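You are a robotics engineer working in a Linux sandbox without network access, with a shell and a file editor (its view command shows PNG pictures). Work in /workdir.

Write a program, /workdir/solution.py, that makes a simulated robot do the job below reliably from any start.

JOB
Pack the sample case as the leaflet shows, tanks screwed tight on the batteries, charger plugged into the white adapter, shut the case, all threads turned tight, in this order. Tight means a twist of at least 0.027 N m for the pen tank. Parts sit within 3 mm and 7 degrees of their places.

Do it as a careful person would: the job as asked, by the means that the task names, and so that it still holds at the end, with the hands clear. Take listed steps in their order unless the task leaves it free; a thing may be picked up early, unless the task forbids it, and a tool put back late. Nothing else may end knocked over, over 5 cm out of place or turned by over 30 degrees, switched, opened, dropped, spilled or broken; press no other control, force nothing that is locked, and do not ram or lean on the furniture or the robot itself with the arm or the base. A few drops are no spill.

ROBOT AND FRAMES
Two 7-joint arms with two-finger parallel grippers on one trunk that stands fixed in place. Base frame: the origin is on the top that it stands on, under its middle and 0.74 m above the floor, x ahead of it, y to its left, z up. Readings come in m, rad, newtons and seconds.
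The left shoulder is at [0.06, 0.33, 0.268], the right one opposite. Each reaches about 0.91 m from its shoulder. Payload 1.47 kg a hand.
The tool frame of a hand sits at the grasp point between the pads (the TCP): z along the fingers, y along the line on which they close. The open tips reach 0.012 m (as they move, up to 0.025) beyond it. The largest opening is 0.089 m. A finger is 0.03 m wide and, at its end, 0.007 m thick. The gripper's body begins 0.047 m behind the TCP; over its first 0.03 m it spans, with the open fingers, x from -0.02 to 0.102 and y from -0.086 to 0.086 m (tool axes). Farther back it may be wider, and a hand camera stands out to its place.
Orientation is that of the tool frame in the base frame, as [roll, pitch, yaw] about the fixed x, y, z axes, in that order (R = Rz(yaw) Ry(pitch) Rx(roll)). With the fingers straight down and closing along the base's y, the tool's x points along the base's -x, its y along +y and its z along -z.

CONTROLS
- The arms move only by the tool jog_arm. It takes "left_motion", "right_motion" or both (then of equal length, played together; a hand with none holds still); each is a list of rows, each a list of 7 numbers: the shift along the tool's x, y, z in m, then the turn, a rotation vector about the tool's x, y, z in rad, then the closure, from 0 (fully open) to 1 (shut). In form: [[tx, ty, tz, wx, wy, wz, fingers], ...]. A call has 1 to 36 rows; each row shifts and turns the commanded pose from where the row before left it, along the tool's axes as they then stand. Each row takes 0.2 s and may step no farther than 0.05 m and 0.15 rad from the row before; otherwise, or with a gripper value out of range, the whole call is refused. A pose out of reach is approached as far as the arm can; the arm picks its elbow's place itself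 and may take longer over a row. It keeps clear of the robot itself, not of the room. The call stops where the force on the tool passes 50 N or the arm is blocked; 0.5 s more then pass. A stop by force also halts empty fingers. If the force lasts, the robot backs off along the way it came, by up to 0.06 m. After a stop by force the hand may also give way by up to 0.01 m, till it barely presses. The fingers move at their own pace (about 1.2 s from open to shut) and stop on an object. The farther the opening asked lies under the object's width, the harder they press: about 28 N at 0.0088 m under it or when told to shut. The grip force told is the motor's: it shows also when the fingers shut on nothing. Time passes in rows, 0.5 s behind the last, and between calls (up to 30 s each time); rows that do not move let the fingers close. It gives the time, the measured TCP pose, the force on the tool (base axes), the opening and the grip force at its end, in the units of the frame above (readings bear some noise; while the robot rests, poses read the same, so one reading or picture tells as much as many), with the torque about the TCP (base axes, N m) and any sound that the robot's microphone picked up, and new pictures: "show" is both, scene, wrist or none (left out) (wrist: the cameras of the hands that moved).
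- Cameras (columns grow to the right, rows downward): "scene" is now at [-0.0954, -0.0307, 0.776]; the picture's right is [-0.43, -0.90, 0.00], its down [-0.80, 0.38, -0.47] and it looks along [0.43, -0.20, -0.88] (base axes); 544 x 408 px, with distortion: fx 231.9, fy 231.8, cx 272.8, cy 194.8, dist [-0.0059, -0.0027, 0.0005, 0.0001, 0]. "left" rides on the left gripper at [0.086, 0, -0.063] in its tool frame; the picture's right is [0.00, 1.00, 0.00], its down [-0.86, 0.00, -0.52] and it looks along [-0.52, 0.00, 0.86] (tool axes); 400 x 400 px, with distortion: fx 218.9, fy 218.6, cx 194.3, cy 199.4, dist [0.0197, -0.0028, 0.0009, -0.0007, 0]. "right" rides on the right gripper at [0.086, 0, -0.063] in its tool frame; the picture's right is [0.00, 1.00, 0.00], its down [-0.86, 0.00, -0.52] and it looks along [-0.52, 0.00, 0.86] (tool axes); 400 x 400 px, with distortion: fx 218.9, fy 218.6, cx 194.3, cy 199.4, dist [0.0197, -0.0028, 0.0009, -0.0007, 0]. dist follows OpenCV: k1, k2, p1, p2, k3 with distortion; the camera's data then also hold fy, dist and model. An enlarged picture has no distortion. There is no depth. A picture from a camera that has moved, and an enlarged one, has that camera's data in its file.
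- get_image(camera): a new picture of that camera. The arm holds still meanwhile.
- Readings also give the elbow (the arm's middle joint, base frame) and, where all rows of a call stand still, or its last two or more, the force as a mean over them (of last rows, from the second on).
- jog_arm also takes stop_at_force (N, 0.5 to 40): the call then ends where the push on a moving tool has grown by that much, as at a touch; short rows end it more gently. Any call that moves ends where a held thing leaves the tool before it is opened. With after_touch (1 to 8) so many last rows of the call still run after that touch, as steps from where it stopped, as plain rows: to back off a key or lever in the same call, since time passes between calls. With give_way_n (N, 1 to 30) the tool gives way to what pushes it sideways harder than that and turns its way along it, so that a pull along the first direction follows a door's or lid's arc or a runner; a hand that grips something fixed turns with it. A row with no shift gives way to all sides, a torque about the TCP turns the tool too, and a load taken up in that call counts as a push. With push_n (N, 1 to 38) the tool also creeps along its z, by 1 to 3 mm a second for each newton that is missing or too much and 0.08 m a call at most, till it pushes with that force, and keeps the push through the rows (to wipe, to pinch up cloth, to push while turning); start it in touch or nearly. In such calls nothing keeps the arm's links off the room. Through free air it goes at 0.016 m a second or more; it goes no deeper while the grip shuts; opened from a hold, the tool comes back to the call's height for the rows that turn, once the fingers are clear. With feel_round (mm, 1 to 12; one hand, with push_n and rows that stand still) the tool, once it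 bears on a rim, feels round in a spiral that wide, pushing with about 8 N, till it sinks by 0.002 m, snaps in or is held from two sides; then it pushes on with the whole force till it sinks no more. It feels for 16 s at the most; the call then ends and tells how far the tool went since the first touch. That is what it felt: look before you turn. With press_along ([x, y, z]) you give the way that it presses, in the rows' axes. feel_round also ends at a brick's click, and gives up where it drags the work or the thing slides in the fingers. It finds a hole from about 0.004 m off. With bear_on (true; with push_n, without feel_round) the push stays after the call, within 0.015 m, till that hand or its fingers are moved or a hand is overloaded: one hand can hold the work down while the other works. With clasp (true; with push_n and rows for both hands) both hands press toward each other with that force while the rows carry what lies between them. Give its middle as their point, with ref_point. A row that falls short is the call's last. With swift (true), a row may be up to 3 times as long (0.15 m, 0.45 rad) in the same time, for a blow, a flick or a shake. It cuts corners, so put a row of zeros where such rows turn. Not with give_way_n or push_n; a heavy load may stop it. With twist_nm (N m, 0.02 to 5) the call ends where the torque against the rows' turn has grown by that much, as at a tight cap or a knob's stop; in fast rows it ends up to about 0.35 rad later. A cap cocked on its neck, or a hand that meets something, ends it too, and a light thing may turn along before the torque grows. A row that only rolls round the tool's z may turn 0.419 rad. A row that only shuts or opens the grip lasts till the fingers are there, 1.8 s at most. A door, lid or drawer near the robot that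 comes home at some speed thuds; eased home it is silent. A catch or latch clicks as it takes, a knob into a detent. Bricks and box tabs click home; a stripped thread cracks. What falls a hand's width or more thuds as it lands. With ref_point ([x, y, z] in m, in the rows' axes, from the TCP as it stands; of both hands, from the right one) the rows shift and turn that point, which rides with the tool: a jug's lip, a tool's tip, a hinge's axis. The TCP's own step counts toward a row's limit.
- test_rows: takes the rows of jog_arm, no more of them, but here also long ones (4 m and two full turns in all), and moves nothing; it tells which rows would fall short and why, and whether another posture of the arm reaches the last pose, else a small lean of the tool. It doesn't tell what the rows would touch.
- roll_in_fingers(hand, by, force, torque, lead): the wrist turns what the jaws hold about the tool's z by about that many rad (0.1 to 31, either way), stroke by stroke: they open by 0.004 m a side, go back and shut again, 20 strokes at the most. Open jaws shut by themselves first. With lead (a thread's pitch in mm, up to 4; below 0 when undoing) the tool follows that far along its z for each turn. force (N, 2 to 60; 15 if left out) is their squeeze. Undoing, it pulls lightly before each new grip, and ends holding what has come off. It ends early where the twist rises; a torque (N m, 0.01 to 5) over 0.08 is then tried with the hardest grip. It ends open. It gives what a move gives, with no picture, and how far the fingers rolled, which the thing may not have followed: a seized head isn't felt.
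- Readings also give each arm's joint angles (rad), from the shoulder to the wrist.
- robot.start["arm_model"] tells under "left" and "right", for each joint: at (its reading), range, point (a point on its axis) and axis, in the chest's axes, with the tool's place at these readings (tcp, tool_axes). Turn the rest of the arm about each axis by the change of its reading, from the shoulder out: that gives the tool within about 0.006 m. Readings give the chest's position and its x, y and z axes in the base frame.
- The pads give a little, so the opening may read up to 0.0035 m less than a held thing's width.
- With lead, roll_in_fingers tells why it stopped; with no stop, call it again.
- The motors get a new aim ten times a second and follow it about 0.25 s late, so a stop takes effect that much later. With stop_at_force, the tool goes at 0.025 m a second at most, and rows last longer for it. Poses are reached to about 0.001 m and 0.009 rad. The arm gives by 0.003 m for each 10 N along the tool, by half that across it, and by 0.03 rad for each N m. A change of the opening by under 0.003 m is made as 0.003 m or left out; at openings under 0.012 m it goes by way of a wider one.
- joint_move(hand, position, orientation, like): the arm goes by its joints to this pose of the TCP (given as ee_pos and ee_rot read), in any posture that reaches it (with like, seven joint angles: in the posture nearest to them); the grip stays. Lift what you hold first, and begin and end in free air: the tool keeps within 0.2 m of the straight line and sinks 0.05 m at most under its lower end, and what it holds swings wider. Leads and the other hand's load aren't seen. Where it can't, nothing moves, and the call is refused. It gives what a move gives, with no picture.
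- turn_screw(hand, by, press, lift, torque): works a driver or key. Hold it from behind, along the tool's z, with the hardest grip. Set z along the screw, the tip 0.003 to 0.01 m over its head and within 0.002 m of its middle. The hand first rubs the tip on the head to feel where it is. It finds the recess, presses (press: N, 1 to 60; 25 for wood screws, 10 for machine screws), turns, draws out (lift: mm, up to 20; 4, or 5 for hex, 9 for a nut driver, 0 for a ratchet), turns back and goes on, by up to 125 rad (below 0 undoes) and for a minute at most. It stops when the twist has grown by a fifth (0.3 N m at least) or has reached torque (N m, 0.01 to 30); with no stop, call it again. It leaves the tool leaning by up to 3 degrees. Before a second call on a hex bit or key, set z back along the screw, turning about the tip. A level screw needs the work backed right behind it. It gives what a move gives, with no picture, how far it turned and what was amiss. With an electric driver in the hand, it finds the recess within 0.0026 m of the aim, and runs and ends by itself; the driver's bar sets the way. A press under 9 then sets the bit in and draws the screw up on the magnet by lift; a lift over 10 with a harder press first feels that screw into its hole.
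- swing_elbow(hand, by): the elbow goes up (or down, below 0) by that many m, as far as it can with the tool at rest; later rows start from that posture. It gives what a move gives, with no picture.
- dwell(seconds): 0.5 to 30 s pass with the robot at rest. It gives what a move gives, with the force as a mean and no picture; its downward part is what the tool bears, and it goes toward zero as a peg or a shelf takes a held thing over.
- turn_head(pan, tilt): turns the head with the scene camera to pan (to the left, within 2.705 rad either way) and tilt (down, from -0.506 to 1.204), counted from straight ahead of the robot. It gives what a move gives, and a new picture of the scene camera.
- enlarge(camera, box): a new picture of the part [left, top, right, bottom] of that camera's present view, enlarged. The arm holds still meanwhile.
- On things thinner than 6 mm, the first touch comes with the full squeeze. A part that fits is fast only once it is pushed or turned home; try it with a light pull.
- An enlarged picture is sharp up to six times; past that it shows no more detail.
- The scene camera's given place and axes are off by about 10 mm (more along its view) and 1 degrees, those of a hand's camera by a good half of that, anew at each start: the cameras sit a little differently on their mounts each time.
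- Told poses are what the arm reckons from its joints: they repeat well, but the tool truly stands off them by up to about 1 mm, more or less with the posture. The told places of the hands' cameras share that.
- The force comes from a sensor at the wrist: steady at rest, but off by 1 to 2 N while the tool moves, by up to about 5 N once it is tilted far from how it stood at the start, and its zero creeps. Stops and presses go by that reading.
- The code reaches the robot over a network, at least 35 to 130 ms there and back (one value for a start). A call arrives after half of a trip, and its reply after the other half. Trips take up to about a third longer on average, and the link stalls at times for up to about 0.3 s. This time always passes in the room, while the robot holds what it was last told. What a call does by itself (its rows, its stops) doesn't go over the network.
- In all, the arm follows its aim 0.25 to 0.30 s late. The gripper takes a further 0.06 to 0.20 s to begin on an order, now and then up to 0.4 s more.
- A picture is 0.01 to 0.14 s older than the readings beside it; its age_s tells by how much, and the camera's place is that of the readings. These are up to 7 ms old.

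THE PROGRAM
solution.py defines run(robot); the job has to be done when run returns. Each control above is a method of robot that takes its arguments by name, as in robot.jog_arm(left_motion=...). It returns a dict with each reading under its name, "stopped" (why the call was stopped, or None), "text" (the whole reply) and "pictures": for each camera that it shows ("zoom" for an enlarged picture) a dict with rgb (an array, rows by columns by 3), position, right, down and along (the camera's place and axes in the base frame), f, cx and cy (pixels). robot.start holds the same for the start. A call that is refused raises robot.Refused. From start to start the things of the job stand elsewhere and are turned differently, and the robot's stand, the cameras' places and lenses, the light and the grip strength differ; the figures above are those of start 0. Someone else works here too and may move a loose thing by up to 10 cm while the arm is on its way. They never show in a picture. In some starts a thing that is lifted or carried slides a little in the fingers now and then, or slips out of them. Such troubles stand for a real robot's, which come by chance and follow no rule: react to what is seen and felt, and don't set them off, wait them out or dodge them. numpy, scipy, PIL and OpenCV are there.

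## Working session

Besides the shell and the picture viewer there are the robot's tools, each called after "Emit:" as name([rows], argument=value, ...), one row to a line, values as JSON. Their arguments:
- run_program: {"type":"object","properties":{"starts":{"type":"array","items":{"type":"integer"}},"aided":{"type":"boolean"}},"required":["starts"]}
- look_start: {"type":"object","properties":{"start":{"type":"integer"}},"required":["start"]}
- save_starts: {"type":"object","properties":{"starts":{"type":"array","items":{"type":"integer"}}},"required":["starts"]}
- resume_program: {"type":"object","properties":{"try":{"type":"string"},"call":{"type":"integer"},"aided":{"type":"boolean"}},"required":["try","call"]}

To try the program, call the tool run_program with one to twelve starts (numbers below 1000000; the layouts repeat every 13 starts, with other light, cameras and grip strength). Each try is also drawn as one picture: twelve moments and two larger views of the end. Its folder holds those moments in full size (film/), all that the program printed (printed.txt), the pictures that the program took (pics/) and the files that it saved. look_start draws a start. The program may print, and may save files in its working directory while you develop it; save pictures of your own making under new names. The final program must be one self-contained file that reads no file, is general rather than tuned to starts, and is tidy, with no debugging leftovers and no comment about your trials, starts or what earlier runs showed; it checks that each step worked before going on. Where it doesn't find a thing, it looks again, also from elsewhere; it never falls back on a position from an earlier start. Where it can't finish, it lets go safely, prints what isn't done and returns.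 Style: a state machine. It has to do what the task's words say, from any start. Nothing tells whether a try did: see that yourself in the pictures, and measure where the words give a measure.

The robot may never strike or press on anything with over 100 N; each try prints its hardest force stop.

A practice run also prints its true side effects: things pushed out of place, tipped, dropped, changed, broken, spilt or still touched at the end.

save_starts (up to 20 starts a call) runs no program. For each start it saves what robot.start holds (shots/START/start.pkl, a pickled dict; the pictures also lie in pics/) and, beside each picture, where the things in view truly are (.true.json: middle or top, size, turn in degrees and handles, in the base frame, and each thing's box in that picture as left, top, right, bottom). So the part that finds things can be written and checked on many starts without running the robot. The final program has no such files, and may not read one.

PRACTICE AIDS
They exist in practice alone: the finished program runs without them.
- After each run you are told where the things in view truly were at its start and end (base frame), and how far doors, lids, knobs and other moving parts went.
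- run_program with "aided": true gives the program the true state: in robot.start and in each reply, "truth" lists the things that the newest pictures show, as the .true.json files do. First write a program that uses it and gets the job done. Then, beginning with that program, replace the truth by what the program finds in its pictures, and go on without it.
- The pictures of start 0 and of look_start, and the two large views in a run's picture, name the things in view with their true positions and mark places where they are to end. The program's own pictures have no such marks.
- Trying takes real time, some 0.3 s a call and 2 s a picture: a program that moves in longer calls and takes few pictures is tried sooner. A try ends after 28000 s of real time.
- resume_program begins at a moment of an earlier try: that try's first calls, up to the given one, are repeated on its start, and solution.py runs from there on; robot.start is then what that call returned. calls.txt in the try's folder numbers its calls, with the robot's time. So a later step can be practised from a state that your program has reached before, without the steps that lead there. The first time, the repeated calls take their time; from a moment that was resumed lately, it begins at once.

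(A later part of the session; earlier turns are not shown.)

View /workdir/pics/m2.png

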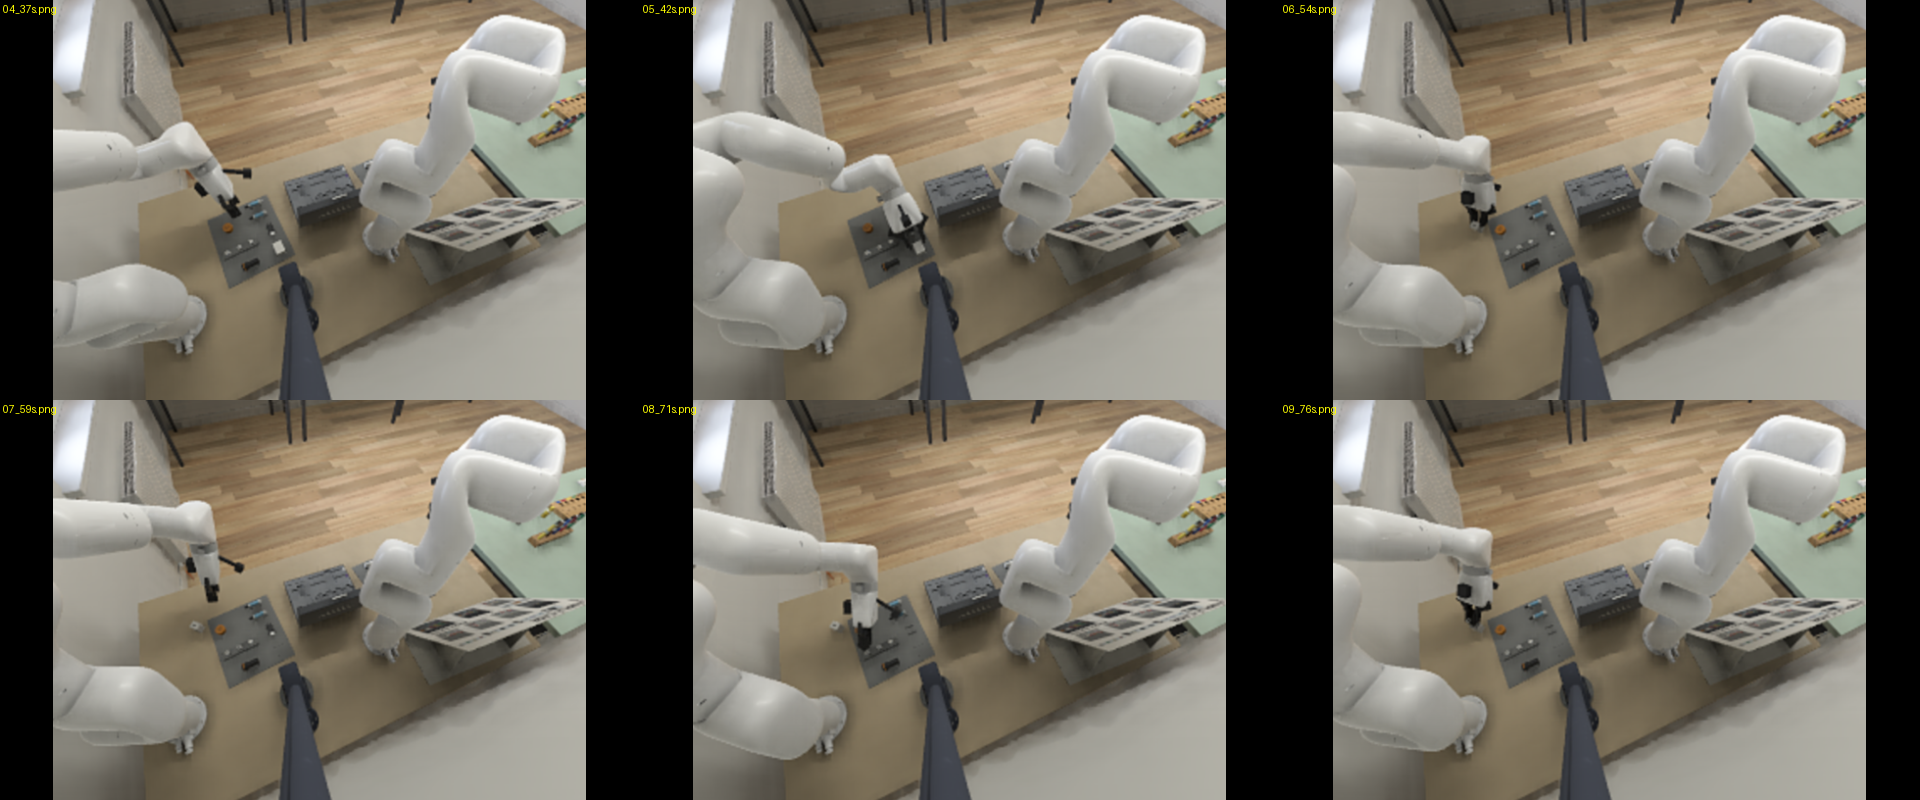

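View /workdir/pics/m1.png

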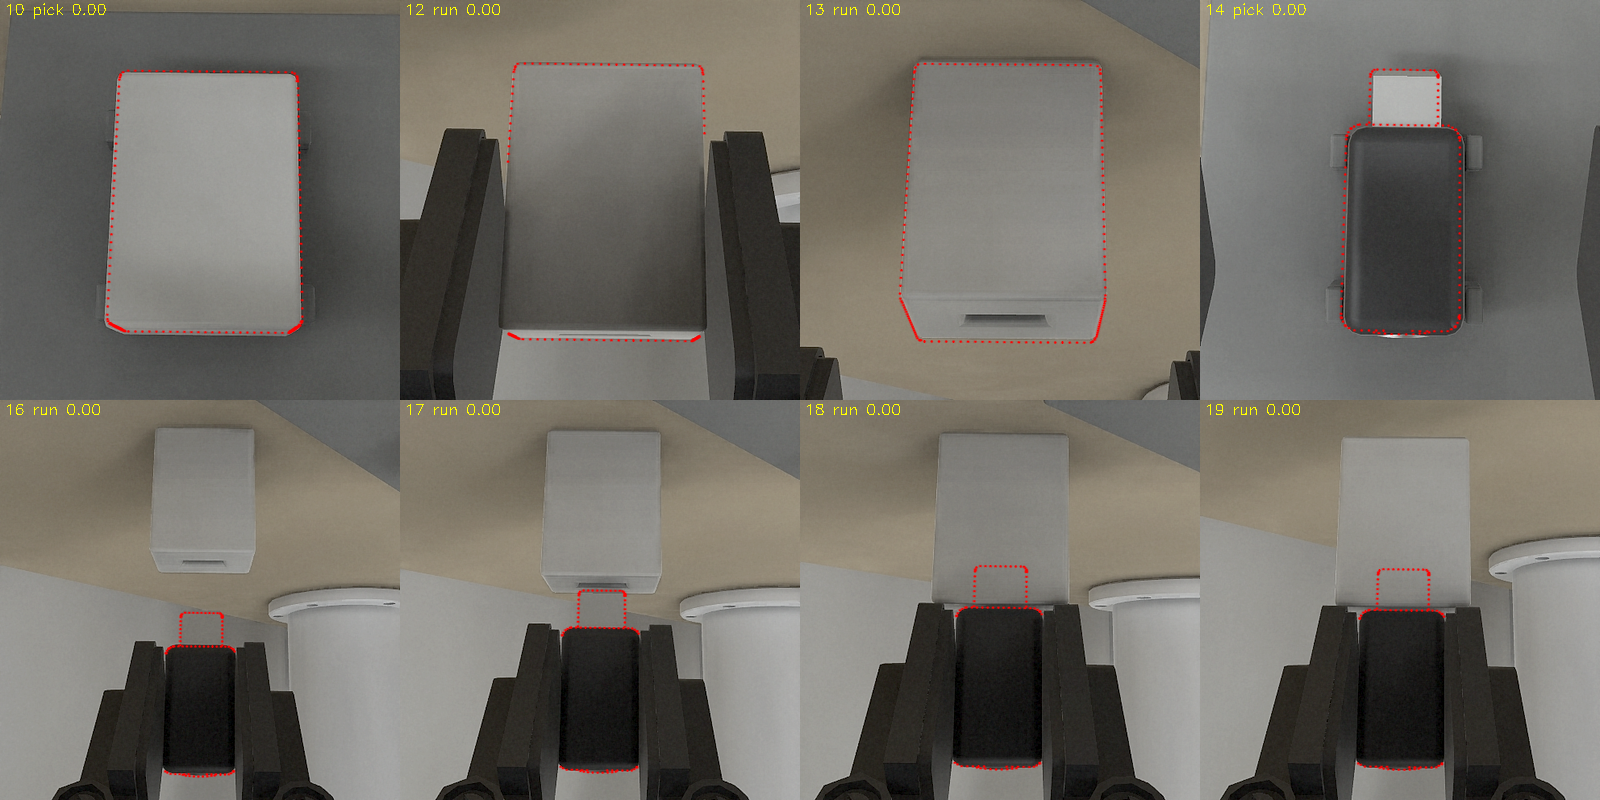

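```bash
cd /workdir; wc -l src/*.py dev/*.py; cat src/a_geom.py src/b_arm.py
```

```text
   101 src/a_geom.py
   199 src/b_arm.py
   139 src/c_shapes.py
   139 src/d_vision.py
    69 src/e_models.py
    69 src/f_parts.py
   166 src/g_hand.py
   131 src/h_cell.py
    98 src/i_pens.py
    90 dev/ba.py
    46 dev/base.py
    43 dev/dims.py
    30 dev/dv.py
    22 dev/e1.py
    24 dev/e2.py
    19 dev/e3.py
     4 dev/e4.py
    23 dev/e5.py
    32 dev/kin.py
    19 dev/lay.py
    17 dev/mont.py
    16 dev/off.py
    14 dev/ov.py
    39 dev/probe.py
     9 dev/sv.py
    11 dev/t1.py
    25 dev/t10.py
    12 dev/t11.py
    14 dev/t2.py
    42 dev/t3.py
    28 dev/t4.py
    12 dev/t5.py
    23 dev/t6.py
    17 dev/t7.py
    22 dev/t8.py
    14 dev/t9.py
    34 dev/util.py
    24 dev/vis0.py
  1836 total
"""Pack the sample case as its leaflet shows and shut it.

The hand cameras are calibrated on their own fingers, every part is found by its colours and measured by
fitting its outline, and the arms move on routes that are checked against the lid, the room and each other.
Poses are 4 x 4 matrices in the base frame; lengths are in metres unless a table says millimetres.
"""
import itertools
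from dataclasses import dataclass, field

import cv2
import numpy as np
from scipy.sparse.csgraph import dijkstra
from scipy.spatial.transform import Rotation

MM = 0.001
DEG = np.pi / 180
UP = np.array([0.0, 0.0, 1.0])


class Trouble(Exception):
    """A step did not work; the state machine takes stock and tries it again."""


# ---------------------------------------------------------------- geometry

def shift(x=0.0, y=0.0, z=0.0):
    pose = np.eye(4)
    pose[:3, 3] = x, y, z
    return pose


def turn(x=0.0, y=0.0, z=0.0):
    pose = np.eye(4)
    pose[:3, :3] = cv2.Rodrigues(np.array([x, y, z], float))[0]
    return pose


def inv(pose):
    return np.linalg.inv(pose)


def apply(pose, points):
    """Points (..., n, 3) carried by a pose or by a stack of poses."""
    points = np.asarray(points, float)
    if points.ndim == 1:
        return pose[..., :3, :3] @ points + pose[..., :3, 3]
    return points @ np.swapaxes(pose[..., :3, :3], -1, -2) + pose[..., None, :3, 3]


def unit(vectors):
    return vectors / np.maximum(np.linalg.norm(vectors, axis=-1, keepdims=True), 1e-12)


def rotvec(pose):
    return Rotation.from_matrix(pose[..., :3, :3]).as_rotvec()


def nudge(pose, change):
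    """The pose shifted by change[:3] and turned about its origin by change[3:], both in the outer frame."""
    moved = turn(*change[3:]) @ pose
    moved[:3, 3] = pose[:3, 3] + change[:3]
    return moved


def offset(start, end):
    """The change that nudges start onto end."""
    return np.r_[end[:3, 3] - start[:3, 3], rotvec(end @ inv(start))]


def raised(pose, height):
    return shift(z=height) @ pose


def heading(vector):
    return np.arctan2(vector[1], vector[0])


def angle_between(a, b):
    return np.arccos(np.clip(unit(a) @ unit(b), -1, 1))


def frame(origin, x_axis, z_hint):
    """The pose with this origin and x axis whose z axis lies nearest to z_hint."""
    x_axis = unit(np.asarray(x_axis, float))
    y_axis = unit(np.cross(z_hint, x_axis))
    pose = shift(*origin)
    pose[:3, :3] = np.c_[x_axis, y_axis, np.cross(x_axis, y_axis)]
    return pose


def pointing_down(yaw, lean=0.0):
    """Fingers down with the camera's side at this heading; the hand's top leans toward that side."""
    return turn(z=yaw) @ turn(x=np.pi) @ turn(y=-lean)


def box_distance(pose, half, points):
    """Signed distance of points from a box."""
    beyond = np.abs((points - pose[:3, 3]) @ pose[:3, :3]) - half
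    return np.linalg.norm(np.maximum(beyond, 0), axis=-1) + np.minimum(beyond.max(-1), 0)


# ---------------------------------------------------------------- arms and routes

FULL_OPENING = 0.0887
# Balls round the right arm's links with all joints at zero, from its base: link, x, y, z, radius (mm).
LINK_BALLS = np.array([
    (0, 0, 0, 30, 64), (0, 0, 0, 90, 50), (0, 0, 0, 140, 50), (1, 0, 0, 200, 50), (1, 0, -10, 268, 56),
    (1, 0, 40, 268, 54), (2, 0, 110, 268, 28), (2, 0, 95, 315, 48), (2, 0, 85, 370, 50), (2, 0, 40, 390, 55),
    (2, 0, 0, 400, 55), (3, 0, 0, 470, 48), (3, 30, 0, 530, 50), (3, 52, 0, 561, 50), (3, 52, -40, 561, 50),
    (3, 40, 0, 590, 45), (4, 52, -85, 561, 48), (4, 30, -85, 620, 40), (4, -10, -50, 680, 50),
    (4, -25, 0, 710, 48), (5, -25, 0, 770, 45), (5, -25, 20, 830, 40), (5, -25, 50, 903, 45),
    (6, -25, -20, 903, 45), (6, -65, -10, 900, 45), (6, -101, 0, 890, 42), (6, -101, 0, 940, 42),
    (7, -101, 0, 990, 40), (7, -101, 0, 1035, 43)])
# Balls round the gripper's body, the box on its back and its camera, in the tool frame: x, y, z, radius (mm).
BODY_BALLS = np.array([
    (0, 28, -70, 28), (0, -28, -70, 28), (0, 0, -70, 28), (0, 18, -100, 36), (0, -18, -100, 36),
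    (-38, 0, -92, 22), (-38, 0, -110, 22), (93, 0, -75, 21), (65, 0, -97, 15)])
# Boxes round the head's foot and stalk, the leaflet's stand and the two walls: pose and half sizes.
ROOM = [(shift(-0.025, 0, 0.07), (0.07, 0.045, 0.07)), (shift(0.04, 0, 0.085), (0.035, 0.022, 0.022)),
        (shift(-0.06, -0.01, 0.4), (0.085, 0.04, 0.4)), (shift(-0.05, -0.64, 0.107) @ turn(y=-28 * DEG), (0.06, 0.24, 0.15)),
        (shift(0, 0.96, 0.5), (2, 0.5, 1)), (shift(-0.64, 0, 0.5), (0.5, 2, 1))]
WORK_AREA = np.array([(0.08, -0.82), (0.42, 0.30)])
ROUTE_FLOOR = 0.044
ROUTE_MARGIN = 0.012
WORK_MARGIN = 0.008


def finger_tip(opening):
    """How far the finger tips reach beyond the TCP at this opening."""
    return np.sqrt(0.055 ** 2 - (0.035465 - (FULL_OPENING - opening) / 2) ** 2) - 0.030039


def finger_balls(opening):
    """Balls round the knuckles (first four) and the fingers, in the tool frame."""
    half, tip = opening / 2, finger_tip(opening)
    side = [(0, 0.033 + 0.7 * half, -0.042, 0.021), (0, 0.016 + half, -0.02, 0.017)]
    side += [(x, half + 0.005, tip - z, 0.0105) for x in (-0.008, 0.008) for z in (0.009, 0.026)]
    return np.array([(x, sign * y, z, r) for x, y, z, r in side for sign in (1, -1)])


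class Arm:
    """Kinematics of one arm, for stacks of postures."""

    def __init__(self, start, side):
        model, chest = start["arm_model"][side], np.array(start["chest position"])
        self.mirror = 1 if side == "right" else -1
        self.reading, self.limits = np.array(model["at"]), np.array(model["range"])
        self.axes, self.points = unit(np.array(model["axis"], float)), np.array(model["point"]) + chest
        self.twists = np.zeros((7, 4, 4))
        for twist, axis, point in zip(self.twists, self.axes, self.points):
            twist[:3, :3] = np.cross(np.eye(3), axis)
            twist[:3, 3] = np.cross(point, axis)
        self.tool_at_reading = frame(np.array(model["tcp"]) + chest, model["tool_axes"][0], model["tool_axes"][2])
        self.base = self.points[0] * (1, 1, 0)
        self.link_of = LINK_BALLS[:, 0]
        upright = LINK_BALLS[:, 1:4] * (MM, self.mirror * MM, MM) + self.base
        self.centres = apply(inv(self.links(np.zeros(7)))[self.link_of], upright[:, None])

    def links(self, joints):
        change = (joints - self.reading)[..., None, None]
        steps = np.eye(4) + np.sin(change) * self.twists + (1 - np.cos(change)) * (self.twists @ self.twists)
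        poses = [np.broadcast_to(np.eye(4), steps.shape[:-3] + (4, 4))]
        for joint in range(7):
            poses.append(poses[-1] @ steps[..., joint, :, :])
        return np.stack(poses, -3)

    def tool(self, joints):
        return self.links(joints)[..., 7, :, :] @ self.tool_at_reading

    def balls(self, joints, tool_balls):
        """Centres and radii of the balls of the links, followed by those that ride with the tool."""
        links = self.links(joints)
        on_links = apply(links[..., self.link_of, :, :], self.centres)[..., 0, :]
        on_tool = apply(links[..., 7, :, :] @ self.tool_at_reading, tool_balls[:, :3])
        return np.concatenate([on_links, on_tool], -2), np.r_[LINK_BALLS[:, 4] * MM, tool_balls[:, 3]]

    def solve(self, goal, joints, rounds):
        """The postures nearest to the given ones that put the tool at the goal, and which of them get there."""
        for _ in range(rounds):
            links = self.links(joints)
            tool = links[:, 7] @ self.tool_at_reading
            axes = (links[:, :7, :3, :3] @ self.axes[:, :, None])[..., 0]
            levers = tool[:, None, :3, 3] - apply(links[:, :7], self.points[:, None])[:, :, 0]
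            error = np.c_[goal[..., :3, 3] - tool[:, :3, 3],
                          0.3 * rotvec(goal[..., :3, :3] @ np.swapaxes(tool[:, :3, :3], 1, 2))]
            effect = np.concatenate([np.cross(axes, levers), 0.3 * axes], 2)
            step = (effect @ np.linalg.solve(np.swapaxes(effect, 1, 2) @ effect + 1e-4 * np.eye(6),
                                             error[..., None]))[..., 0]
            step /= np.maximum(1, np.abs(step).max(1, keepdims=True) / 0.5)
            joints = np.clip(joints + step, self.limits[:, 0] + 0.08, self.limits[:, 1] - 0.08)
        return joints, np.linalg.norm(error, axis=1) < 1.5 * MM

    def seeds(self, goal):
        """Rough postures with the elbow up, from which to solve for a goal."""
        bearing = self.mirror * heading(apply(goal, (0, 0, -0.2)) - self.base)
        return np.array([(bearing - elbow, -0.3, elbow, 2.3, wrist, 1.2, roll) for elbow in (-1.2, -0.6, 0, 0.6, 1.2)
                         for wrist in (-1.2, 0, 1.2) for roll in (-2.0, 0, 2.0)])


class Planner:
    """Clearance, postures and routes of one arm among boxes and the balls of the other arm."""

    def __init__(self, arm, joints, opening, load, boxes, others):
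        self.arm, self.joints, self.boxes, self.others = arm, joints, boxes, others
        self.loaded = len(load) > 0
        self.tool_balls = np.vstack([BODY_BALLS * MM, finger_balls(opening), load])
        link_of = np.r_[arm.link_of, np.full(len(self.tool_balls), 8)]
        self.tips = np.arange(len(link_of)) >= len(LINK_BALLS) + len(BODY_BALLS) + 4
        self.moving = link_of >= 2
        near, far = link_of[:, None], link_of[None]
        self.pairs = np.nonzero((near <= 2) & (far >= 5) | (near <= 4) & (far >= 7) | (near == 5) & (far == 8))

    def clearance(self, joints, working=False):
        """The least gap of each posture. At work the fingers may go down among the parts and to the other hand."""
        centres, radii = self.arm.balls(joints, self.tool_balls)
        first, second = self.pairs
        own = np.linalg.norm(centres[:, first] - centres[:, second], axis=-1) - radii[first] - radii[second]
        gaps = np.min([box_distance(pose, half, centres) for pose, half in self.boxes], 0)
        away = centres[..., 2] - (0.02 if working else ROUTE_FLOOR - ROUTE_MARGIN)
        squares = (centres ** 2).sum(-1)[..., None] - 2 * centres @ self.others[0].T + (self.others[0] ** 2).sum(-1)
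        away = np.minimum(away, (np.sqrt(np.abs(squares)) - self.others[1]).min(-1))
        gaps = np.minimum(gaps, np.where(self.tips & working, np.inf, away)) - radii
        return np.minimum(gaps[:, self.moving].min(1), own.min(1))

    def follow(self, joints, poses):
        """Where straight moves through the poses lead from each posture, and the least gap on the way."""
        least = self.clearance(joints, working=True)
        for start, end in zip(poses, poses[1:]):
            change = offset(start, end)
            count = int(max(np.linalg.norm(change[:3]) / 0.03, np.linalg.norm(change[3:]) / 0.15)) + 1
            for step in range(1, count + 1):
                joints, reached = self.arm.solve(nudge(start, change * step / count), joints, 3)
                least = np.where(reached, np.minimum(least, self.clearance(joints, working=True)), -1)
        return joints, least

    def postures(self, poses, margin=ROUTE_MARGIN):
        """(cost, posture) at the first pose, best first, from which the others are reached in straight moves."""
        joints, reached = self.arm.solve(poses[0], np.vstack([self.joints, self.arm.seeds(poses[0])]), 22)
        joints = joints[reached]
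        if not len(joints):
            return []
        ends, gaps = self.follow(joints, poses)
        slack = np.minimum(np.abs(joints[..., None] - self.arm.limits), np.abs(ends[..., None] - self.arm.limits))
        costs = (60 * np.maximum(0.035 - gaps, 0) + 2 * np.maximum(0.4 - slack.min((1, 2)), 0)
                 + 0.1 * np.abs(joints - self.joints).max(1) + 0.15 * np.abs(joints[:, 2])
                 + 0.1 * np.abs(joints[:, 4]) + np.maximum(0.3 - joints[:, 5], 0))
        return [(costs[k], joints[k]) for k in np.argsort(costs) if gaps[k] >= margin]

    def route(self, goal):
        """Postures that lead to the goal on straight lines of the joints, or None. A load stays low over the table."""
        ends = np.array([self.joints, goal])
        places = self.arm.tool(ends)[:, :3, 3]
        margin = min(ROUTE_MARGIN, self.clearance(ends).min() - 2 * MM)
        low = np.minimum(WORK_AREA[0], places[:, :2].min(0) - 0.01)
        high = np.maximum(WORK_AREA[1], places[:, :2].max(0) + 0.01)
        random = np.random.default_rng(0)
        for count, headroom in ((0, 0.04), (60, 0.04), (150, 0.08), (200, 0.25), (400, 0.35)):
            ceiling = places[:, 2].max() + (headroom if self.loaded else headroom + 0.15)

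            def free(joints):
                at = self.arm.tool(joints)[:, :3, 3]
                over_table = (at[:, :2] > low).all(1) & (at[:, :2] < high).all(1)
                return (self.clearance(joints) >= margin) & (at[:, 2] < ceiling) & (over_table | (not self.loaded))

            nodes = ends
            if count:
                share = np.clip(random.uniform(-0.2, 1.2, (count, 1)), 0, 1)
                seeds = ends[0] + share * (ends[1] - ends[0]) + random.normal(0, 0.1 + headroom, (count, 7))
                vias = self.arm.tool(seeds)
                vias[:, :2, 3] += random.normal(0, 0.06, (count, 2))
                vias[:, 2, 3] = random.uniform(places[:, 2].min(), ceiling, count)
                joints = self.arm.solve(vias, seeds, 6)[0]
                nodes = np.vstack([ends, joints[free(joints)]])
            path = self._shortest(nodes, free)
            if path:
                return path
        return None

    @staticmethod
    def _shortest(nodes, free):
        """The shortest free way from the first node to the second; edges are checked only when they are needed."""
        weights = np.linalg.norm((nodes[:, None] - nodes) * (1, 1, 0.7, 1, 0.5, 0.7, 0.4), axis=-1) ** 1.2 + 0.1
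        checked = set()
        for _ in range(250):
            lengths, before = dijkstra(weights, indices=1, return_predecessors=True)
            if np.isinf(lengths[0]):
                return None
            path = [0]
            while path[-1] != 1:
                path.append(before[path[-1]])
            for a, b in sorted(set(zip(path, path[1:])) - checked):
                if not free(np.linspace(nodes[a], nodes[b], int(np.abs(nodes[a] - nodes[b]).max() / 0.04) + 2)).all():
                    weights[a, b] = weights[b, a] = 0
                    break
                checked.add((a, b))
            else:
                return list(nodes[path[1:]])
        return None
```

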